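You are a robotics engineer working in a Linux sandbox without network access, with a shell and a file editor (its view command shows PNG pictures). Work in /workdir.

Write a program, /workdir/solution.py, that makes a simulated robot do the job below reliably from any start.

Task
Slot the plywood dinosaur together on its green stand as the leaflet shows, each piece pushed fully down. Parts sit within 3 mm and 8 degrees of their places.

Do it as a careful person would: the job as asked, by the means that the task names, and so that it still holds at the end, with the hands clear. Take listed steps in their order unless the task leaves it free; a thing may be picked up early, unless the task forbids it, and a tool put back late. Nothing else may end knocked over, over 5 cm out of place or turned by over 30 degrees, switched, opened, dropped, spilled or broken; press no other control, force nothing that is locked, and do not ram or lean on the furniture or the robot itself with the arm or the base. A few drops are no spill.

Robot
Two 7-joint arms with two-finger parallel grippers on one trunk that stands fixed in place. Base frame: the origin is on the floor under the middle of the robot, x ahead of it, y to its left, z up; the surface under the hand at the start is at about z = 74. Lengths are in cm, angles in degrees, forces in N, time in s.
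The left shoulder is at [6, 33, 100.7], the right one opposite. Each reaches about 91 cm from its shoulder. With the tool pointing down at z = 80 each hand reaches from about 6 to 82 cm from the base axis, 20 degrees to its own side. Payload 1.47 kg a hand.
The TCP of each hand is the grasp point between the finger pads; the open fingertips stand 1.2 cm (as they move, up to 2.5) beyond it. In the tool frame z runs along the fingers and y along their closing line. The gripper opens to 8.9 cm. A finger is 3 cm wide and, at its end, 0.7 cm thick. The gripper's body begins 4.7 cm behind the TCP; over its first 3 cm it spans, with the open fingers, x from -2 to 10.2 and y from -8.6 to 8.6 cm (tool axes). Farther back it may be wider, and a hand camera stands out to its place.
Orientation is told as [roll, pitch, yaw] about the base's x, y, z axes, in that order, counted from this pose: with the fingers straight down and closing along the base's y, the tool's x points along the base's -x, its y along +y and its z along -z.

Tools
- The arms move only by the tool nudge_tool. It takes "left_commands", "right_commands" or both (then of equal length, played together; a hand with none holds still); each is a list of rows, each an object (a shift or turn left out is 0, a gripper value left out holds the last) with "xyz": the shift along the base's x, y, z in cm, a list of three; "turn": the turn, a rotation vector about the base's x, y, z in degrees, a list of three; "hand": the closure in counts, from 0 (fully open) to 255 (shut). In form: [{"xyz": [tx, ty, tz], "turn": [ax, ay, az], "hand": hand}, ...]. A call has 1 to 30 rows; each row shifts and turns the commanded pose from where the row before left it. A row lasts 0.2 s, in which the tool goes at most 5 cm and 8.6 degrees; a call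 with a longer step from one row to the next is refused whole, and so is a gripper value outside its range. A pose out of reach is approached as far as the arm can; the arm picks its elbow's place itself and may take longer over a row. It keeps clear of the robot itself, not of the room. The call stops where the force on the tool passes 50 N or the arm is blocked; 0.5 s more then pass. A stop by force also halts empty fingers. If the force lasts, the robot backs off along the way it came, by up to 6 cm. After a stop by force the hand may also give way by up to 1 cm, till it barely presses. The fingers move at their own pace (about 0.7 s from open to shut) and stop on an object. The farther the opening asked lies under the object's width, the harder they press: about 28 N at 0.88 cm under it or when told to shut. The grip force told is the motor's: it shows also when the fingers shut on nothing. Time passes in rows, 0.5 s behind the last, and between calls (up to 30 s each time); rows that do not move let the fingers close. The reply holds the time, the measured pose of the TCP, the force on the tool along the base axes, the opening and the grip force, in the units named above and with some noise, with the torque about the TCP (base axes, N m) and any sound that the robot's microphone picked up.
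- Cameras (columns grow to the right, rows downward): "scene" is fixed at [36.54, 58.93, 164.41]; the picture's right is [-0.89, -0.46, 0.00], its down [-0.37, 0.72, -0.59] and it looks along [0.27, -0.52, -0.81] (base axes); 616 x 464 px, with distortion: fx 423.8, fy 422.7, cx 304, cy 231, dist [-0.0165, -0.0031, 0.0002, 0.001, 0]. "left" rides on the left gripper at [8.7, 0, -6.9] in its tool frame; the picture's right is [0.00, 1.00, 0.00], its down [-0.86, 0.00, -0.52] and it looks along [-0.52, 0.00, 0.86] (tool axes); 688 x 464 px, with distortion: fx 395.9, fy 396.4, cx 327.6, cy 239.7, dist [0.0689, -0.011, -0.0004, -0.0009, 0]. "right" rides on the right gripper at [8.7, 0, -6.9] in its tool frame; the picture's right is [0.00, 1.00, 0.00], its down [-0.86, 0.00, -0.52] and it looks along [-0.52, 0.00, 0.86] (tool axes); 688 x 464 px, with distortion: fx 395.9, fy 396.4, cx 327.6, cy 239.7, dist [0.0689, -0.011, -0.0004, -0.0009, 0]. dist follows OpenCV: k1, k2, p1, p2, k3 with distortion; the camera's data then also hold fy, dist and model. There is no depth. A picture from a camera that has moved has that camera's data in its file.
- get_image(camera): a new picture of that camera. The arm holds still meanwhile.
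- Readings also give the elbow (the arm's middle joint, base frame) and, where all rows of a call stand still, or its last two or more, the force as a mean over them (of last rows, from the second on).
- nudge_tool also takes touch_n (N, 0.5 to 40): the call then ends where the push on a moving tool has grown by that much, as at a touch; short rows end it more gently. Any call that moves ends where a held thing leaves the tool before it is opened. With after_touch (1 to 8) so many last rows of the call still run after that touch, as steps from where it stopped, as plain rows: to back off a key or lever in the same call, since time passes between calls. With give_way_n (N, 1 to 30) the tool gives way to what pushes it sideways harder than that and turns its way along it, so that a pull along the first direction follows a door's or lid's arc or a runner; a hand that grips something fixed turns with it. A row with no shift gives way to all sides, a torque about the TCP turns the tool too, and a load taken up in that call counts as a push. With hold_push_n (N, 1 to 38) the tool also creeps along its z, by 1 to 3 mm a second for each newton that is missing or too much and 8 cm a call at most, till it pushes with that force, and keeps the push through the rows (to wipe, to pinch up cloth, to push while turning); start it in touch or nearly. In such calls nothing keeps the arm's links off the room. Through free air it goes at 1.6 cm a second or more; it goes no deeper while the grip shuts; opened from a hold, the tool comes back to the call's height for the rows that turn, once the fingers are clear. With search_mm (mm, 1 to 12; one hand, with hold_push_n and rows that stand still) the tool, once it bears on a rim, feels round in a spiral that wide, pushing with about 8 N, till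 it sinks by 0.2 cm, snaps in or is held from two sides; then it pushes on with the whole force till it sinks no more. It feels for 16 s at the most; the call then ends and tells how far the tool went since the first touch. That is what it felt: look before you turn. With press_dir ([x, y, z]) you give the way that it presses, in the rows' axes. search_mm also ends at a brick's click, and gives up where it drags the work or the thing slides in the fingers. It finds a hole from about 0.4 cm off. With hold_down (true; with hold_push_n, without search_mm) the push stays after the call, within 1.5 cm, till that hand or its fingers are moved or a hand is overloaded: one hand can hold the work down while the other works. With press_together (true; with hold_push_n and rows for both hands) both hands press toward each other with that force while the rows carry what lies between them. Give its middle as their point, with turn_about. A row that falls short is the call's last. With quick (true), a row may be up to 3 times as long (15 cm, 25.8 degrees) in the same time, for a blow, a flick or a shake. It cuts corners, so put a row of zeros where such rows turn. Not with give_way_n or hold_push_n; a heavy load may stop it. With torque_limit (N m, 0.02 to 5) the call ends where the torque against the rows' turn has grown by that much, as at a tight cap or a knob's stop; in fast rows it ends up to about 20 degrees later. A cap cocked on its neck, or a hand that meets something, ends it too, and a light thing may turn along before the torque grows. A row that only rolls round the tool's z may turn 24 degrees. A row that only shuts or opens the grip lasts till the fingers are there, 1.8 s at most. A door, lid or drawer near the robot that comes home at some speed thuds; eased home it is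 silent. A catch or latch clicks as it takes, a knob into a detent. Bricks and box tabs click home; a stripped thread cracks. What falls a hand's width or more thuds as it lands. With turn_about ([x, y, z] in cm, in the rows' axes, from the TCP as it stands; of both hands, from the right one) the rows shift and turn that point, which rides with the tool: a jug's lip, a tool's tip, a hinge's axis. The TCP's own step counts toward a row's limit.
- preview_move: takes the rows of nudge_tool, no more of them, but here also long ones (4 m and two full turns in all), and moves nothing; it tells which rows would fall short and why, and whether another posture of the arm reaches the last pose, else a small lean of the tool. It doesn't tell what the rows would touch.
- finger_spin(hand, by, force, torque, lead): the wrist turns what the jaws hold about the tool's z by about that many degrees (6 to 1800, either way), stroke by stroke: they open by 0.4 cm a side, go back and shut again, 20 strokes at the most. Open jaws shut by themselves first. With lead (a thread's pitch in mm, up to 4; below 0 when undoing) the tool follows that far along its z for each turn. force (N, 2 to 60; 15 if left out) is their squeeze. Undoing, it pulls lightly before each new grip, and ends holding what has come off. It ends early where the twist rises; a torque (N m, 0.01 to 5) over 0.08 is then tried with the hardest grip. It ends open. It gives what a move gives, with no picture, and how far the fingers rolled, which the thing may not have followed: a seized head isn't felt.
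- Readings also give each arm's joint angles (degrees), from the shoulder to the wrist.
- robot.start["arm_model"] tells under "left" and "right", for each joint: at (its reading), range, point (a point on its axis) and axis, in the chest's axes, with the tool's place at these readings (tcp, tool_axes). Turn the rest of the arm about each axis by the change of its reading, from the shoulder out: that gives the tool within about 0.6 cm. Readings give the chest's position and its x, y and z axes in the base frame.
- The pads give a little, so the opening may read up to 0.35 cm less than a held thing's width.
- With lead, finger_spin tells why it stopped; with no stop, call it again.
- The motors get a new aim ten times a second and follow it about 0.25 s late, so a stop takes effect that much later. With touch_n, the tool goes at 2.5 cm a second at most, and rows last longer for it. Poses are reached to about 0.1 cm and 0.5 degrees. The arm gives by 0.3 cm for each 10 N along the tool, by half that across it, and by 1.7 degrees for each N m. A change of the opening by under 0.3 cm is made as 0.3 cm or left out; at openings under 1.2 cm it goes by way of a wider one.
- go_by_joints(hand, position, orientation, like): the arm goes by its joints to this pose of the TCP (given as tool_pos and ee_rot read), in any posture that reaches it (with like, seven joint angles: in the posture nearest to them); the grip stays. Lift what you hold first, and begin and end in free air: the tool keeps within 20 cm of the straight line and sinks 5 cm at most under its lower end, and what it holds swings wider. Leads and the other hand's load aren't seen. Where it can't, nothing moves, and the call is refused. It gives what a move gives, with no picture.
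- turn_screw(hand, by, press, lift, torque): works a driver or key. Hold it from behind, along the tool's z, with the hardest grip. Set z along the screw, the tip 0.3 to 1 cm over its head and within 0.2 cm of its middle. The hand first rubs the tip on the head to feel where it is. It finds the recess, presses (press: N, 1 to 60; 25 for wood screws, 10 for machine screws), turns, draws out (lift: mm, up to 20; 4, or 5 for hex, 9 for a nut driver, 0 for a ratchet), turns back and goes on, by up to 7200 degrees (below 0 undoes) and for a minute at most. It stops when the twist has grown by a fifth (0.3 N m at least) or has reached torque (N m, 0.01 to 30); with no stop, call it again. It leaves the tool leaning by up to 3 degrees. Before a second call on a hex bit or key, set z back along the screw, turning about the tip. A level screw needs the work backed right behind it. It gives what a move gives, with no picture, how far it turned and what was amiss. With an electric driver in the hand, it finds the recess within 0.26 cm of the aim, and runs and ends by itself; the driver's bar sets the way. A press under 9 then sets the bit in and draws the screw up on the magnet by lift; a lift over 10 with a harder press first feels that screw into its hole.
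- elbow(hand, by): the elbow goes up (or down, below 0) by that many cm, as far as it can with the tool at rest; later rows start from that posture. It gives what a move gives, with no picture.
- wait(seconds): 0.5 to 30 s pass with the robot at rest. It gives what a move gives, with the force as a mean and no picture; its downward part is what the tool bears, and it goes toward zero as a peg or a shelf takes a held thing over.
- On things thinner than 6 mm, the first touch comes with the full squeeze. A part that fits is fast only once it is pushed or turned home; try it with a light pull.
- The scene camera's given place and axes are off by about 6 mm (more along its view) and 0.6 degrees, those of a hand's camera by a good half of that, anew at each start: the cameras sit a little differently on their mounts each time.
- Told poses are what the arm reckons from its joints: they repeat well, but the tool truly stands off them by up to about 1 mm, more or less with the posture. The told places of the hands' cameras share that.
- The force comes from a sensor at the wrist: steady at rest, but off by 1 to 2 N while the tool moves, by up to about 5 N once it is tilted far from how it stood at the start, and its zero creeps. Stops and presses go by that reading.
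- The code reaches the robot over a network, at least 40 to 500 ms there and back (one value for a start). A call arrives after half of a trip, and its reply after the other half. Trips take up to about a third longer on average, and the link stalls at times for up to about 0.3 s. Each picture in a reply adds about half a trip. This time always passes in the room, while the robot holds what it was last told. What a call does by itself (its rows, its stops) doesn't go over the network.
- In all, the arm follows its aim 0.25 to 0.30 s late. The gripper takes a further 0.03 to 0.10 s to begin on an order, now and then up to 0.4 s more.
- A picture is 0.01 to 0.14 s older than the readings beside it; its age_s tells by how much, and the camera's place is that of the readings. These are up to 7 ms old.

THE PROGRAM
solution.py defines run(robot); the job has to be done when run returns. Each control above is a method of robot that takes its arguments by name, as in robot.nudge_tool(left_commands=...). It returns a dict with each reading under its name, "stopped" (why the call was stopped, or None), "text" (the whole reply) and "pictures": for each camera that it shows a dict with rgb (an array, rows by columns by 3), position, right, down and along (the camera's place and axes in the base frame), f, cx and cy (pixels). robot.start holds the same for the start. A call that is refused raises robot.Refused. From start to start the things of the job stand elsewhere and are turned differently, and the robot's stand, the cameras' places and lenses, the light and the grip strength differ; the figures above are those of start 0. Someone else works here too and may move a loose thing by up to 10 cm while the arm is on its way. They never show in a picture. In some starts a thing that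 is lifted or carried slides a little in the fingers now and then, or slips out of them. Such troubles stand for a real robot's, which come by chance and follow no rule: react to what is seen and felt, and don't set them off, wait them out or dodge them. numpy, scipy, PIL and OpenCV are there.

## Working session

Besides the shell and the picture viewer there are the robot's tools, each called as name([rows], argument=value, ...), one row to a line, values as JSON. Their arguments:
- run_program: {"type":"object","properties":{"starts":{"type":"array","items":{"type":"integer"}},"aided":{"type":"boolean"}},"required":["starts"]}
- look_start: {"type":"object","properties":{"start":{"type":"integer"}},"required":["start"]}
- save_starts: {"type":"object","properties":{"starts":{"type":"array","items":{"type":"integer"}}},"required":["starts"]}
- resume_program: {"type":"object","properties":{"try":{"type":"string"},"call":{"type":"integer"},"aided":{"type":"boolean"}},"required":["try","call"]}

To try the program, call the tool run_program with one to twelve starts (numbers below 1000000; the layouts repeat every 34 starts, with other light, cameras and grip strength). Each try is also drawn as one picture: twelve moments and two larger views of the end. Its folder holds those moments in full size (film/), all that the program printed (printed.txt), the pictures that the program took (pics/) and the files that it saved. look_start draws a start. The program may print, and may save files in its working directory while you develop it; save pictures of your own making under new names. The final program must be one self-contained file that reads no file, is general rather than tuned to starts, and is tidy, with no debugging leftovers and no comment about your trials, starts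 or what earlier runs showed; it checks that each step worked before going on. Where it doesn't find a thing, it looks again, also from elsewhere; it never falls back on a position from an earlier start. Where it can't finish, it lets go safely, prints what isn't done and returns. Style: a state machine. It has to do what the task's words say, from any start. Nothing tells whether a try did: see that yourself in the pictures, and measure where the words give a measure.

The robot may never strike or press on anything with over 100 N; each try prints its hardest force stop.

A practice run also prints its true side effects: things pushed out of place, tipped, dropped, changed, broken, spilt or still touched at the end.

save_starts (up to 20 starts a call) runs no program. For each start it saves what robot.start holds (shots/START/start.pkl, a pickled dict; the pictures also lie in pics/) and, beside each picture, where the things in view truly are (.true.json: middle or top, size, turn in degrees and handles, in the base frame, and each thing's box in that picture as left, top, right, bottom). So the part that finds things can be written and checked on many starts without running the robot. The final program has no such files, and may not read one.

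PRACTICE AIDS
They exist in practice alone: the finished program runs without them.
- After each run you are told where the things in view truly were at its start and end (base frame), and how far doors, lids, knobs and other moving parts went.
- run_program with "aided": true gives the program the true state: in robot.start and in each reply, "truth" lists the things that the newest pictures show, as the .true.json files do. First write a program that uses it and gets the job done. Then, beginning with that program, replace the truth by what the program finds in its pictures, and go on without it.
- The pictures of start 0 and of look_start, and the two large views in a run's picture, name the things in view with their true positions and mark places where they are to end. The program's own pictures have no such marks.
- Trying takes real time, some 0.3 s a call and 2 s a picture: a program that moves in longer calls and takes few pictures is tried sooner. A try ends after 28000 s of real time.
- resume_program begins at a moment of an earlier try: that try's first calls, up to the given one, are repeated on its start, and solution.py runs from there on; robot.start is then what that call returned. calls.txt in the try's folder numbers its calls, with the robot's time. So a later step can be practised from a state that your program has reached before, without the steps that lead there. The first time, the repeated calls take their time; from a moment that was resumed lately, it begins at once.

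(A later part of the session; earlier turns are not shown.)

View /tmp/a517_1.png

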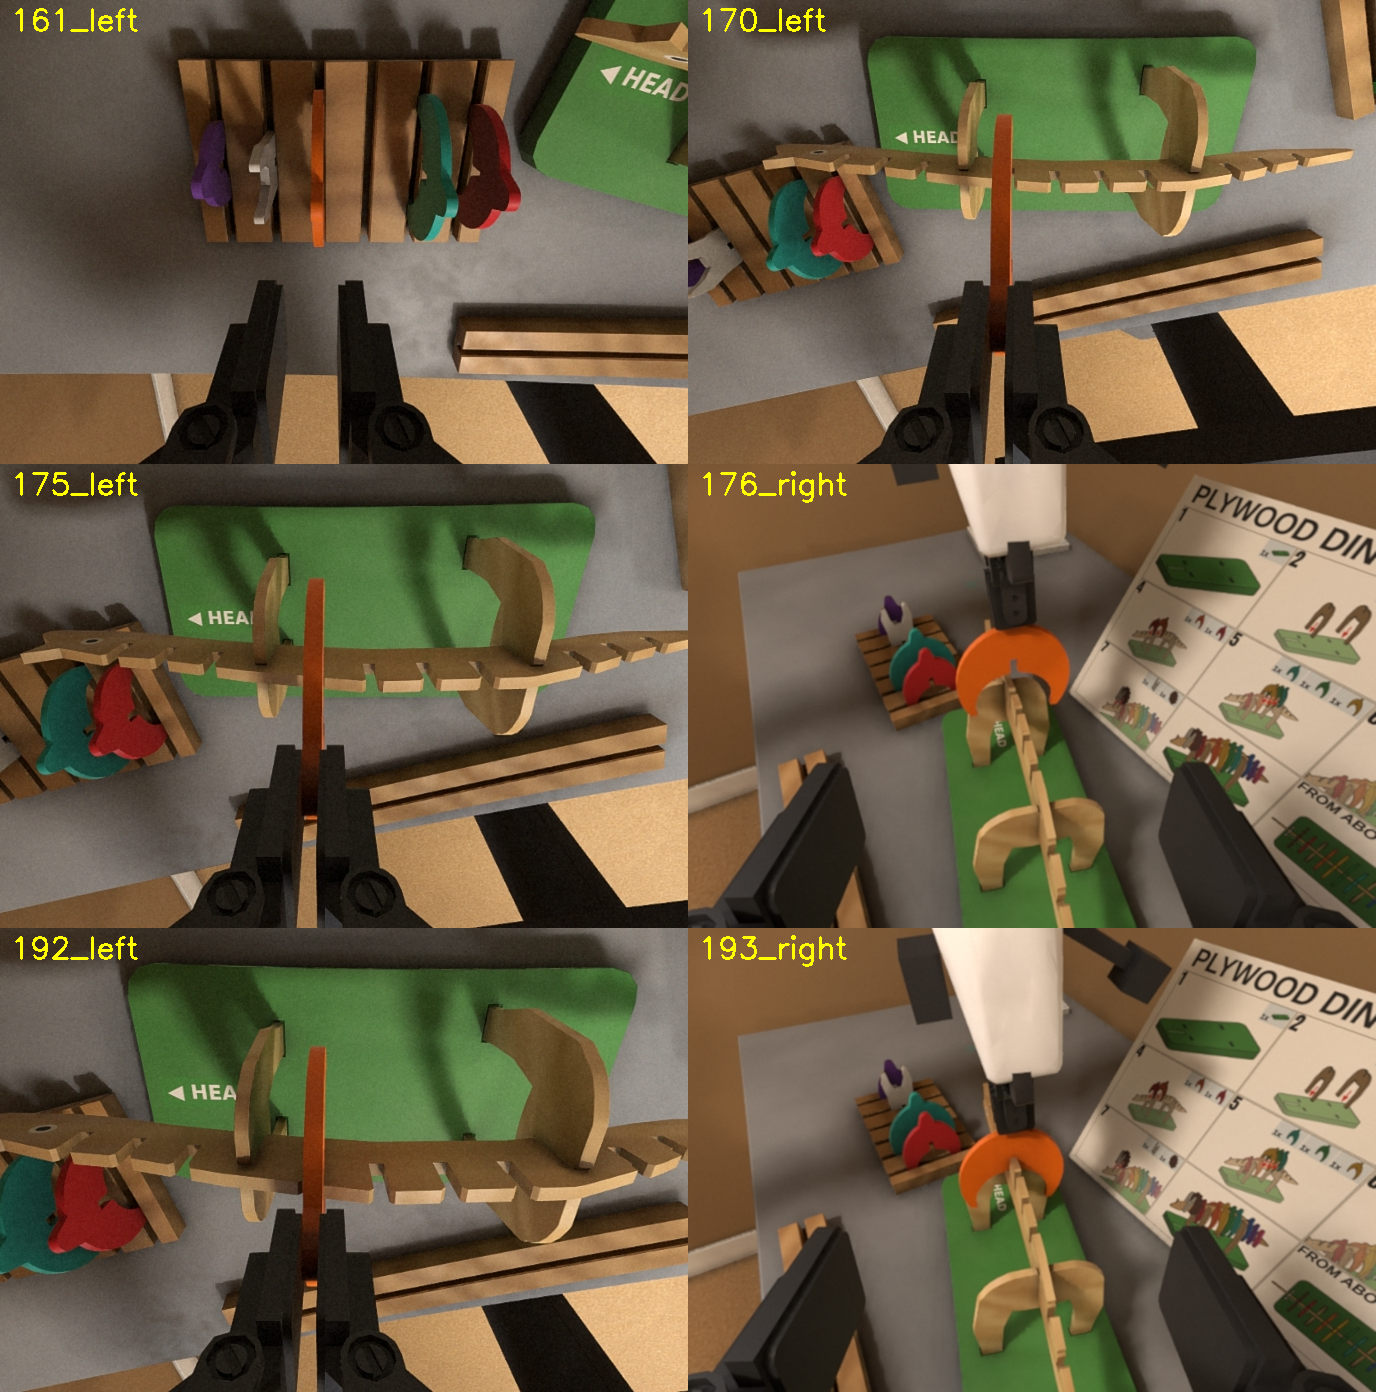

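View /tmp/a517_2.png

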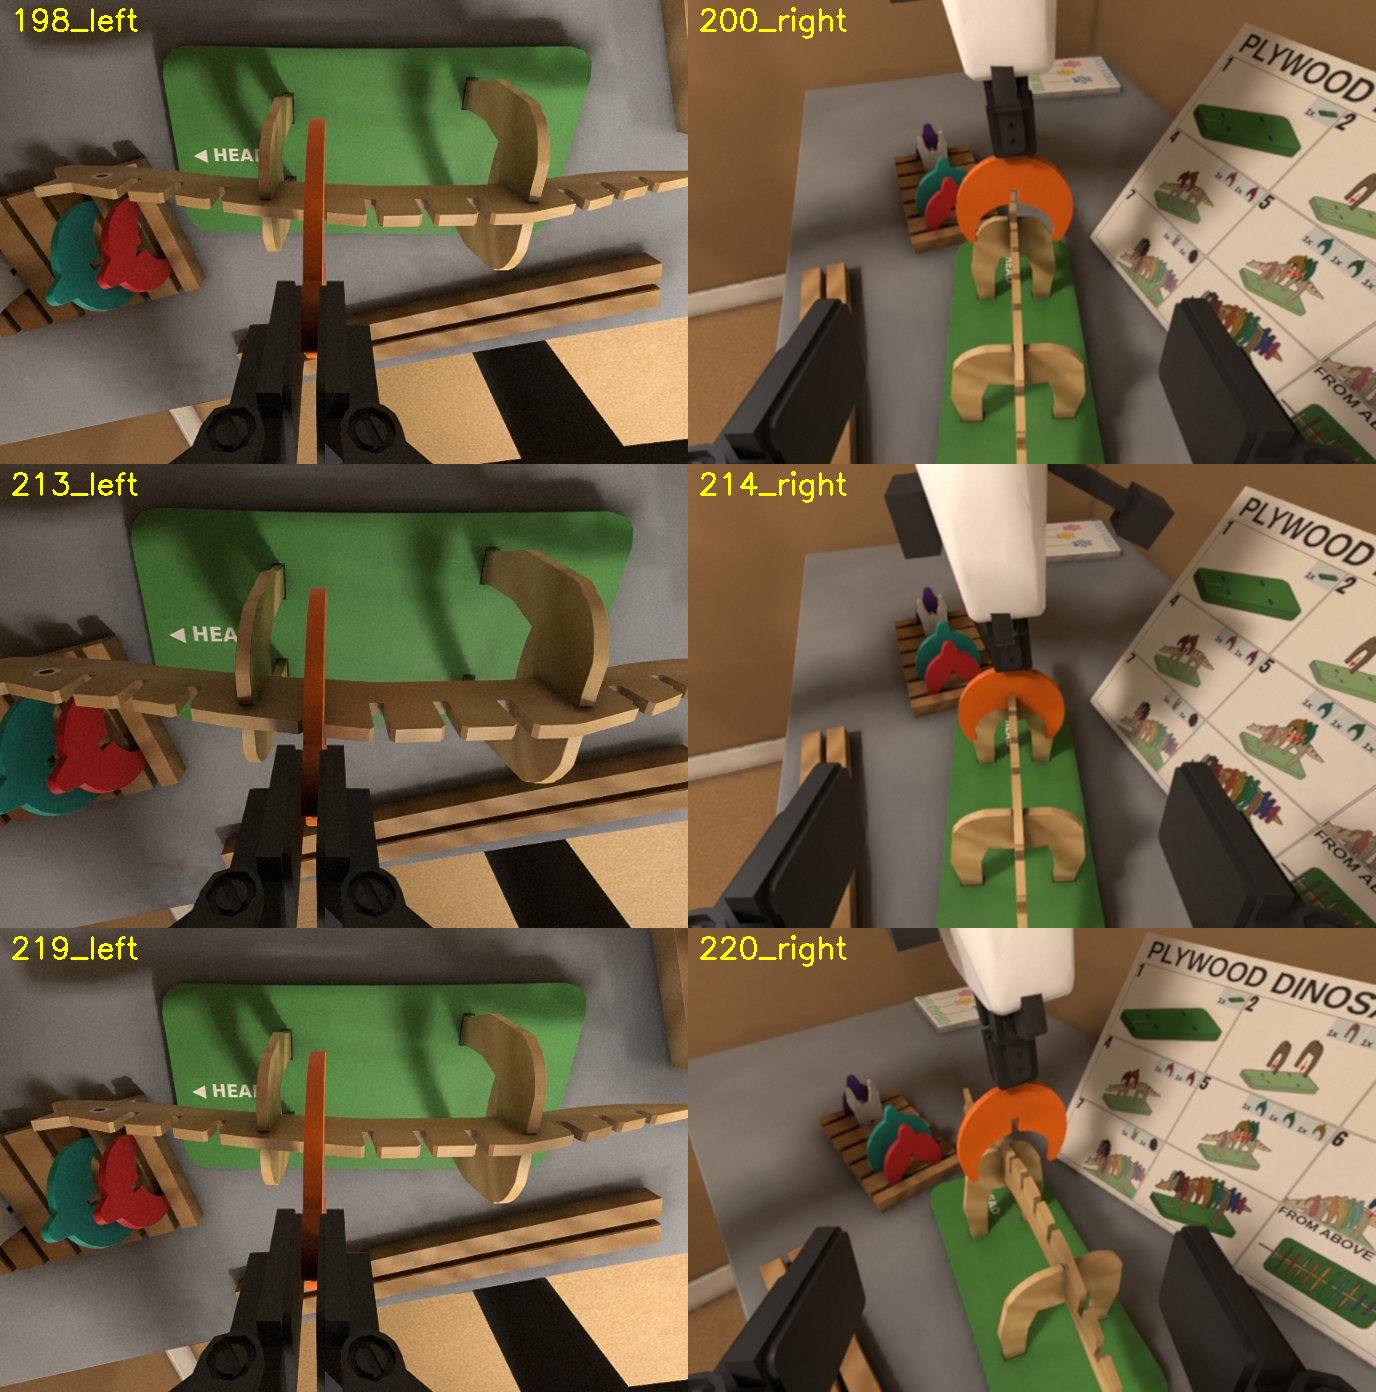

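View /tmp/a517_3.png

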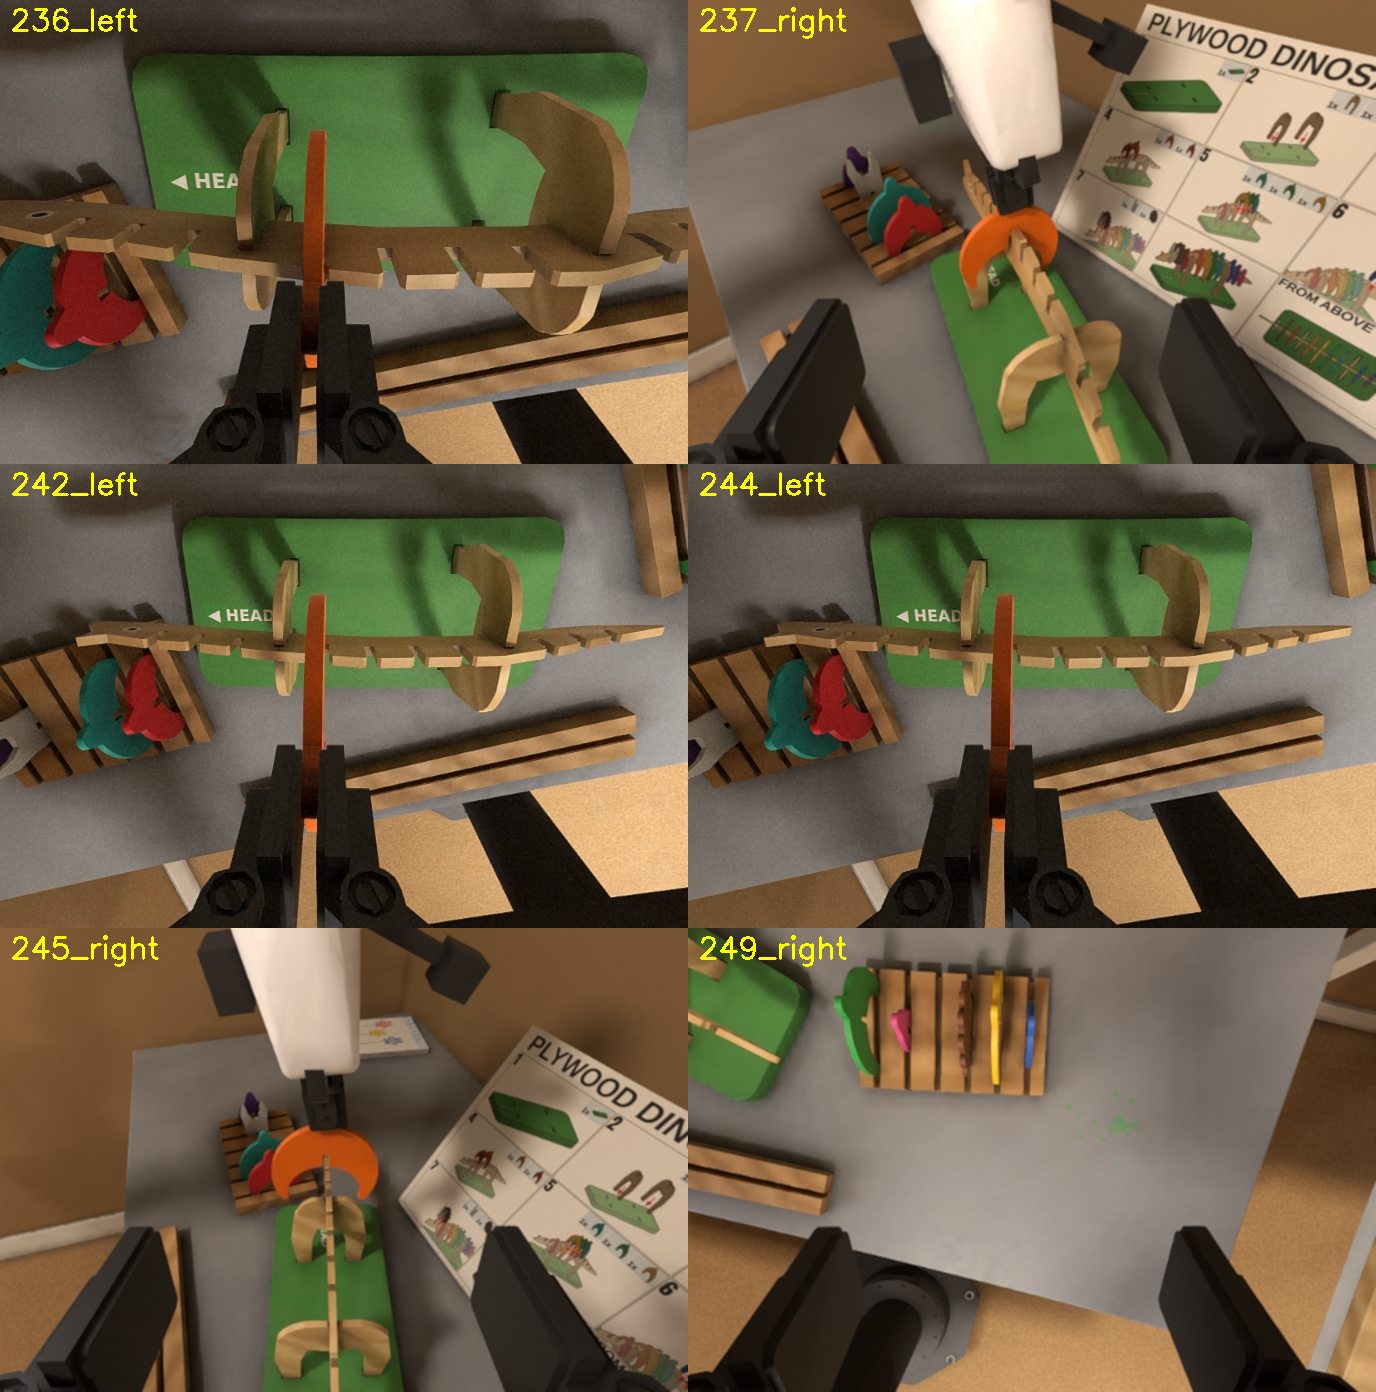

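```bash
cd /workdir; cat src/00_head.py src/20_parts.py src/30_vision.py
```

```text
"""Slots the plywood dinosaur together on its green stand."""

import contextlib
import copy
import itertools
import math
from collections import namedtuple

import cv2
import numpy as np
from scipy.spatial.transform import Rotation, Slerp




def arc(centre, radii, start, end, count):
    angles = np.radians(np.linspace(start, end, count))
    return list(np.stack([np.cos(angles), np.sin(angles)], 1) * radii + centre)


def mirrored(half):
    return [(x, y) for x, y in half] + [(-x, y) for x, y in half[::-1] if x > 1e-6]


# ---------------------------------------------------------------- the kit
# A piece's own frame has x across it, y up from its lowest edge and z through the ply.
# The stand's frame has x toward the tail and z up from the table.

TABLE_Z = 74.0
PLY = 0.6
SLOT = 0.31
CHAMFER = 0.15
UPRIGHT = turn("x", 90)
CROSSWISE = turn("z", 90) @ UPRIGHT
FLIP = turn("y", 180)

# Hue (degrees), its tolerance, and the least and the most saturation.
COLOURS = {
    "wood": (33, 7, 0.36, 0.68), "stand": (105, 17, 0.42, 0.8),
    "red": (0, 7, 0.6, 1), "orange": (20, 6, 0.75, 1), "yellow": (44, 6, 0.7, 1),
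    "green": (120, 16, 0.42, 1), "teal": (172, 18, 0.4, 1), "blue": (220, 14, 0.35, 1),
    "purple": (277, 22, 0.35, 1), "pink": (341, 10, 0.45, 0.85), "brown": (21, 6, 0.45, 0.84),
    "white": (0, 360, -1, 0.38),
}
# A face in the shade gets its light from the wood around it, and looks warmer.
IN_SHADE = {
    **COLOURS, "red": (8, 7, 0.55, 1), "green": (95, 18, 0.42, 1), "teal": (125, 40, 0.22, 1), "blue": (250, 35, 0.15, 1),
    "purple": (315, 22, 0.35, 0.62), "pink": (358, 11, 0.45, 0.8), "white": COLOURS["wood"],
}

# The backbone's twelve slots from the head to the tail, and the height of each one's end.
STATIONS = ["horns", "frill", "red rib", "front legs", "orange rib", "yellow rib", "green rib", "teal rib",
            "hind legs", "blue rib", "purple rib", "pink rib"]
STATION_X = dict(zip(STATIONS, 2.8 * (np.arange(12) - 5.5)))
STATION_SEAT = dict(zip(STATIONS, (2.54, 3.16, 3.94, 4.46, 5.17, 5.69, 5.52, 5.36, 4.56, 3.76, 2.4, 1.3)))
BACKBONE_ON_STAND = shift(0.4, 0, 9.24)
GROOVES = 3.5 * (np.arange(6) - 2.5)
GROOVE_FLOOR = 0.8

LEAFLET = ["front legs", "hind legs", "backbone", "orange rib", "red rib", "teal rib", "green rib", "yellow rib",
           "pink rib", "purple rib", "blue rib", "horns", "frill"]

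# Height, end of the slot, and the outer and inner ellipse (half width, half height, height of the middle).
RIBS = {
    "red": (9.6, 4.98, (4.0, 5.24, 2.75), (2.6, 2.77, 0.73)),
    "orange": (10.96, 6.19, (5.0, 5.95, 3.4), (3.62, 3.79, 0.88)),
    "yellow": (11.81, 6.96, (5.7, 6.35, 3.84), (4.3, 4.44, 1.03)),
    "green": (11.35, 6.58, (5.4, 6.12, 3.63), (4.0, 4.04, 1.02)),
    "teal": (10.42, 5.71, (4.7, 5.68, 3.13), (3.33, 3.39, 0.8)),
    "blue": (8.71, 4.19, (3.5, 4.78, 2.31), (2.15, 2.23, 0.46)),
    "purple": (7.72, 3.4, (2.8, 4.25, 1.87), (1.43, 1.52, 0.39)),
    "pink": (6.64, 2.69, (2.2, 3.55, 1.48), (0.82, 1.08, 0.23)),
}


def upright(T):
    """The pose of a piece at T, without its lean."""
    return shift(*T[:3, 3]) @ turn("z", bearing(T[:, 0])) @ UPRIGHT


def slot_side(seat, mouth):
    """Half of a slot on a piece's middle line, from its end to its mouth."""
    return [(0, seat), (SLOT, seat), (SLOT, mouth + math.copysign(CHAMFER, seat - mouth)), (SLOT + CHAMFER, mouth)]


def rib_outline(height, seat, outer, inner):
    def flank(ellipse, top_x):
        a, b, middle = ellipse
        return arc((0, middle), (a, b), -math.degrees(math.asin(middle / b)),
                   math.degrees(math.acos(top_x / a)), int(3 + 2.5 * b))
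    arch = flank(inner, SLOT + CHAMFER)
    knob = arc((0, height - 0.7), (0.7, 0.7), 17, 90, 4)
    return mirrored(slot_side(seat, arch[-1][1]) + arch[-2::-1] + flank(outer, 1.08) + knob)


def legs_outline(height, foot, shoulder):
    leg = [(-1.9, 9.4), (-1.2, 6.9), (-1, 3.2), (-1, CHAMFER), (CHAMFER - 1, 0), (1 - CHAMFER, 0), (1, CHAMFER),
           (1, 3.2), (1.4, 7.07)]
    belly = [(0, 9.1), (foot / 2 - 0.95, 9.18)]
    return mirrored(belly + [(foot + x, y) for x, y in leg] + shoulder + slot_side(height - 1.8, height)[::-1])


def frill_outline():
    half = slot_side(2.0, 0) + arc((0, 3.43), (4.03, 4.25), -54, -22, 3)
    for angle, lobe in zip((0, 30, 60), arc((0, 3.43), (4.06, 4.25), 0, 60, 3)):
        half += arc(lobe, (0.83, 0.83), angle - 100, angle + 100, 8)
    return mirrored(half + arc((0, 7.68), (0.83, 0.83), -10, 90, 4))


def horns_outline():
    return mirrored(slot_side(1.8, 0) + [(1.7, 0), (2, 0.3), (2, 3.8), (2.3, 6), (1.92, 7.82), (1.7, 8.1), (1.46, 8.1),
                                         (1.31, 7.82), (1.13, 6.2), (0.55, 4.8), (0, 4.8)])


def backbone_outline():
    back = [(-21.47, 0.6), (-21.27, 1.3), (-20.1, 2.76), (-20.1, 4.57), (-18.74, 3.59), (-16.04, 4.66), (-12.72, 5.21),
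            (-9.24, 6.37), (-4.24, 7.55), (-1.63, 8.06), (6.11, 7.53), (9.82, 5.88), (13.26, 3.89), (16.24, 2.43),
            (20.05, 0.56)]
    belly = [(-21.47, 0.4), (-21, 0), (-17.05, 0), (-14.54, 0.49), (-11.74, 1.34), (-7.04, 2.41), (-1.56, 3.26),
             (5.26, 3), (9.54, 1.86), (13.04, 0.5), (15.8, 0), (20.05, 0)]

    def slotted(line, names, inward):
        points = [p for p in line if all(abs(p[0] - STATION_X[name]) > 0.55 for name in names)]
        for name in names:
            x, seat = STATION_X[name], STATION_SEAT[name]
            xs = x + np.array([-SLOT - CHAMFER, -SLOT, SLOT, SLOT + CHAMFER])
            mouth = list(zip(xs, np.interp(xs, *zip(*line)) + inward * CHAMFER * np.array([0, 1, 1, 0])))
            at = sum(p[0] < x for p in points)
            points[at:at] = mouth[:2] + [(x - SLOT, seat), (x + SLOT, seat)] + mouth[2:]
        return points

    legs = [name for name in STATIONS if name.endswith("legs")]
    return slotted(back, [name for name in STATIONS if name not in legs], -1) + slotted(belly, legs, 1)[::-1]


def stand_shape():
    corners = [(13.8, 5.3), (-13.8, 5.3), (-13.8, -5.3), (13.8, -5.3)]
    outline = [p for i, corner in enumerate(corners) for p in arc(corner, (2.2, 2.2), 90 * i, 90 * i + 90, 7)]
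    return Shape([outline], 0, 2.6, "stand")


def grooved_shape(width, length, grooves):
    top = [(x + side * 0.375, z) for x in grooves
           for side, z in ((-1, 2.2), (-1, GROOVE_FLOOR), (1, GROOVE_FLOOR), (1, 2.2))]
    outline = [(-width / 2, 0), (-width / 2, 2.2)] + top + [(width / 2, 2.2), (width / 2, 0)]
    return Shape([outline], -length / 2, length / 2, "wood", 0.5)


class Base(Body):
    """What stands flat on the table: the stand, a slotted block, the grooved batten or the leaflet."""

    def __init__(self, name, shape, attitude, size=None, grooves=()):
        self.name, self.size, self.grooves = name, size, grooves
        self.link = Link(np.eye(4))
        self.found = False
        super().__init__(shape, self.link, Link(attitude))

    def put(self, x, y, yaw, doubt):
        self.link.reset(shift(x, y, TABLE_Z) @ turn("z", yaw), (doubt, doubt, 0.05, 0.05, 0.05, 4 * doubt))

    @property
    def place(self):
        return self.link.T[0, 3], self.link.T[1, 3], bearing(self.link.T[:, 0])


class Piece(Body):
    """A plywood piece. Goal is its pose on the stand; it meets its slot `stroke` above that."""

    def __init__(self, name, outline, colour, goal, stroke, bite):
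        super().__init__(Shape([outline], -PLY / 2, PLY / 2, colour))
        self.name, self.goal, self.stroke, self.bite = name, goal, stroke, bite
        self.turns, self.faces = [np.eye(4)], [np.eye(4)]
        (self.faces if name == "backbone" else self.turns).append(FLIP)
        self.holder = self.link = self.last_seen = None

    def attach(self, holder, T, sigma):
        """From now on the piece goes with the holder, at about the pose T in the holder's frame."""
        self.holder, self.link = holder, Link(T, sigma)
        self.chain = (holder.link, self.link)

    def lose(self):
        self.holder, self.last_seen = None, self.middle


def make_bases():
    block = grooved_shape(21.5, 13, GROOVES)
    grooves = [shift(x, 0, GROOVE_FLOOR) @ CROSSWISE for x in GROOVES]
    return [Base("stand", stand_shape(), np.eye(4), (32, 15, 2.6)),
            Base("batten", grooved_shape(5, 42, [0]), CROSSWISE, (42, 5, 2.2), [shift(z=GROOVE_FLOOR) @ UPRIGHT]),
            Base("block", block, UPRIGHT, (21.5, 13, 2.2), grooves),
            Base("block", block, UPRIGHT, (21.5, 13, 2.2), grooves)]


def make_leaflet():
    return Base("leaflet", Shape([[(9.65, 0), (-3.9, 26.5), (-9.65, 0)]], -21, 21, "white", 0.6), CROSSWISE)


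def make_pieces():
    def crossing(name, outline, colour, seat, stroke, bite):
        goal = BACKBONE_ON_STAND @ shift(STATION_X[name], 0, STATION_SEAT[name] - seat) @ CROSSWISE
        return Piece(name, outline, colour, goal, stroke, bite)

    front = legs_outline(14.7, 3.3, [(3.93, 12.1), (3.48, 13), (3.1, 13.7), (2.56, 14.2), (2.02, 14.55), (1.3, 14.7)])
    hind = legs_outline(14.8, 4.4, [(5.03, 12.3), (4.56, 13.1), (4.08, 13.8), (3.42, 14.3), (2.78, 14.65), (2.2, 14.8)])
    pieces = [crossing("front legs", front, "wood", 12.9, 1.8, 3.5),
              crossing("hind legs", hind, "wood", 13.0, 1.8, 3.5),
              Piece("backbone", backbone_outline(), "wood", BACKBONE_ON_STAND @ UPRIGHT, 4.0, 3.5),
              crossing("horns", horns_outline(), "white", 1.8, 4.2, 3.3),
              crossing("frill", frill_outline(), "brown", 2.0, 4.3, 3.0)]
    pieces += [crossing(f"{colour} rib", rib_outline(*rib), colour, rib[1], 4.2, 2.2) for colour, rib in RIBS.items()]
    return sorted(pieces, key=lambda piece: LEAFLET.index(piece.name))


# ---------------------------------------------------------------- fitting shapes to pictures

class View:
    """A picture, its camera's place, and the bodies that may stand in front of the lens."""

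    def __init__(self, picture, chain, white, blinds=()):
        self.chain, self.blinds = chain, list(blinds)
        self.focal = np.array([picture["f"], picture.get("fy", picture["f"])])
        self.centre = np.array([picture["cx"], picture["cy"]])
        self.lens = np.array(picture.get("dist", np.zeros(5)), float)
        self.rgb = cv2.GaussianBlur(np.asarray(picture["rgb"], np.float32) / np.float32(white), (0, 0), 0.7)
        self.size = np.array(self.rgb.shape[1::-1])

    @property
    def T(self):
        return chained(self.chain)

    def match(self, colour, pixels, palette=COLOURS):
        """How well the pixels have that colour, from 0 to 1."""
        hue, tolerance, least, most = palette[colour]
        h, s, v = cv2.split(cv2.cvtColor(self.sample(self.rgb, pixels), cv2.COLOR_RGB2HSV))
        return (np.clip(2 - np.abs(wrap(h - hue)) / tolerance, 0, 1)
                * np.clip(1 + np.minimum(s - least, most - s) / 0.12, 0, 1) * np.clip(v / 10 - 1, 0, 1))

    def project(self, points):
        """Pixels of points of the base frame; far outside the picture for those not in view."""
        local = apply(inverse(self.T), points)
        depth = np.maximum(local[..., 2], 0.5)
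        x, y = local[..., 0] / depth, local[..., 1] / depth
        k1, k2, p1, p2, k3 = self.lens
        r2 = np.minimum(x * x + y * y, 2)
        gain = 1 + r2 * (k1 + r2 * (k2 + r2 * k3))
        bent = np.stack([x * gain + 2 * p1 * x * y + p2 * (r2 + 2 * x * x),
                         y * gain + 2 * p2 * x * y + p1 * (r2 + 2 * y * y)], -1)
        return np.where(((r2 < 2) & (depth > 0.5))[..., None], bent * self.focal + self.centre, -1000)

    def shows(self, pixels, border=0):
        return ((pixels >= border) & (pixels <= self.size - 1 - border)).all(-1)

    def distance(self, point):
        """From the camera to the point; infinite if that is outside the picture."""
        return math.dist(self.T[:3, 3], point) if self.shows(self.project(point)) else math.inf

    @staticmethod
    def sample(image, pixels):
        return cv2.remap(image, pixels.astype(np.float32), None, cv2.INTER_LINEAR, borderMode=cv2.BORDER_REPLICATE)

    def unhidden(self, points, bodies, margin=0.1):
        seen = np.ones(len(points), bool)
        eye = self.T[:3, 3]
        for body in [*bodies, *self.blinds]:
            back = inverse(body.T)
            seen[seen] = ~body.shape.hides(apply(back, points[seen]), apply(back, eye), margin)
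        return seen


class Edges:
    """The edges of one body that one view should show, and the picture's edges near them."""

    def __init__(self, view, body, others, reach):
        self.view, self.body = view, body
        shape, T = body.shape, body.T
        eye = apply(inverse(T), view.T[:3, 3])
        sight = eye - shape.points
        far = np.linalg.norm(sight, axis=1)
        sight /= far[:, None]
        facing_a, facing_b = np.sum(sight * shape.normals_a, 1), np.sum(sight * shape.normals_b, 1)
        outline = (facing_a > 0) != (facing_b > 0)
        rim_pixels = facing_b * (shape.high[2] - shape.low[2]) * view.focal[0] / far
        blurred = (shape.tangents[:, 2] == 0) & (rim_pixels > 0.7) & (rim_pixels < 2.5)
        crease = (facing_a > 0) & (rim_pixels > 2.5) & shape.sharp
        end_on = np.abs(np.sum(sight * shape.tangents, 1))
        keep = np.flatnonzero((outline | crease) & ~blurred & (end_on < 0.97))
        keep = keep[view.shows(view.project(apply(T, shape.points[keep])), 4)]
        lifted = shape.points[keep] + 0.03 * (shape.normals_a[keep] + shape.normals_b[keep])
        keep = keep[~shape.hides(lifted, eye, -0.025)]
        keep = keep[view.unhidden(apply(T, shape.points[keep]), [b for b in others if b is not body])]
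        self.points, self.outline, self.end_on = shape.points[keep], outline[keep], end_on[keep]
        self.count = len(keep)
        if self.count:
            self.pixels = view.project(apply(T, self.points))
            along = view.project(apply(T, self.points + 0.01 * shape.tangents[keep])) - self.pixels
            along /= np.linalg.norm(along, axis=1, keepdims=True)
            self.across = along[:, ::-1] * (1, -1)
            inward = -0.01 * (shape.normals_a[keep] + shape.normals_b[keep])
            inward = view.project(apply(T, self.points + inward)) - self.pixels
            self.across[np.sum(inward * self.across, 1) > 0] *= -1
            self._find_steps(along, int(reach) + 4)

    def _find_steps(self, along, reach):
        """Steps of colour on a line across each edge point: where they lie and how likely they are."""
        offsets = np.arange(-reach, reach + 1)
        lines = self.pixels[:, None] + offsets[:, None] * self.across[:, None]
        rgb = sum(self.view.sample(self.view.rgb, lines + k * along[:, None]) for k in (-1.5, 0, 1.5)) / 3
        slope = np.linalg.norm(rgb[:, 2:] - rgb[:, :-2], axis=2)
        before, here, after = slope[:, :-2], slope[:, 1:-1], slope[:, 2:]
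        peak = (here >= before) & (here > after)
        self.steps = offsets[2:-2] + peak * 0.5 * (after - before) / np.maximum(2 * here - before - after, 1e-6)
        contrast = here / (rgb[:, 2:-2].mean(2) + 30)
        match = self.view.match(self.body.shape.colour, lines)
        shaded = self.view.match(self.body.shape.colour, lines, IN_SHADE)
        inside, outside = np.maximum(match, 0.3 * shaded)[:, :-4], match[:, 4:]
        suits = np.where(self.outline[:, None], (0.05 + 0.95 * inside) * (1 - 0.6 * outside),
                         0.05 + 0.6 * np.minimum(inside, outside))
        self.likely = peak * np.clip((contrast - 0.04) / 0.16, 0, 1) * suits

    def moved(self, points):
        return np.sum((self.view.project(points) - self.pixels) * self.across, 1)

    def sensitive_to(self, direction):
        return (np.abs(self.moved(apply(self.body.T, self.points) + 0.1 * direction)) > 0.6) & (self.end_on < 0.8)

    def errors(self, spread):
        """For each point, the pixels to the edge that it most likely belongs to, and a weight."""
        to_steps = self.steps - self.moved(apply(self.body.T, self.points))[:, None]
        votes = self.likely * np.exp(-0.5 * (to_steps / spread) ** 2)
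        total = votes.sum(1)
        return np.sum(votes * to_steps, 1) / (total + 1e-9), total / (total + 0.15)

    def jacobian(self, free):
        points = apply(self.body.T, self.points)
        moved = self.moved(points)
        slope = np.stack([(self.moved(points + 1e-3 * axis) - moved) * 1e3 for axis in np.eye(3)], 1)
        columns = np.zeros((self.count, len(free), 6))
        for chain, sign in ((self.body.chain, 1), (self.view.chain, -1)):
            T = np.eye(4)
            for link in chain:
                axes = (T @ link.base)[:3, :3]
                T = T @ link.T
                if link in free:
                    twist = np.hstack([slope @ axes, np.cross(points - T[:3, 3], slope) @ axes])
                    columns[:, free.index(link)] += sign * twist * link.sigma
        return columns.reshape(self.count, -1)


def edges_in(shots, reach):
    found = [Edges(view, body, [*bodies, *others], reach) for view, bodies, others in shots for body in bodies]
    return [edges for edges in found if edges.count]


def fit(shots, free, reaches=(8, 4, 2)):
    """Moves the free links till the bodies' edges lie on those in the pictures.

    Each shot is (view, bodies to fit, other bodies that may hide them).
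    """
    for reach in reaches:
        found = edges_in(shots, reach)
        for spread in np.array([0.6, 0.5, 0.4, 0.35]) * reach:
            spread = max(spread, 0.8)
            normal = np.eye(6 * len(free))
            pull = -np.concatenate([link.change for link in free])
            for edges in found:
                errors, weights = edges.errors(spread)
                jacobian = edges.jacobian(free)
                weighted = jacobian.T * (weights / (1 + spread ** 2))
                normal += weighted @ jacobian
                pull += weighted @ errors
            for link, step in zip(free, np.linalg.solve(normal, pull).reshape(-1, 6)):
                link.step(step)


def agreement(shots):
    """The share of the bodies' outlines that the pictures show where they should be."""
    weights = [edges.errors(1.0)[1][edges.outline] for edges in edges_in(shots, 2)]
    return sum(np.sum(w > 0.4) for w in weights) / (sum(len(w) for w in weights) + 5)


def agreement_along(shots, direction):
    """The same share among those parts of the outlines that a shift in this direction would move."""
    weights = [edges.errors(1.0)[1][edges.outline & edges.sensitive_to(direction)] for edges in edges_in(shots, 2)]
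    return (sum(np.sum(w > 0.4) for w in weights) + 8) / (sum(len(w) for w in weights) + 8)
```

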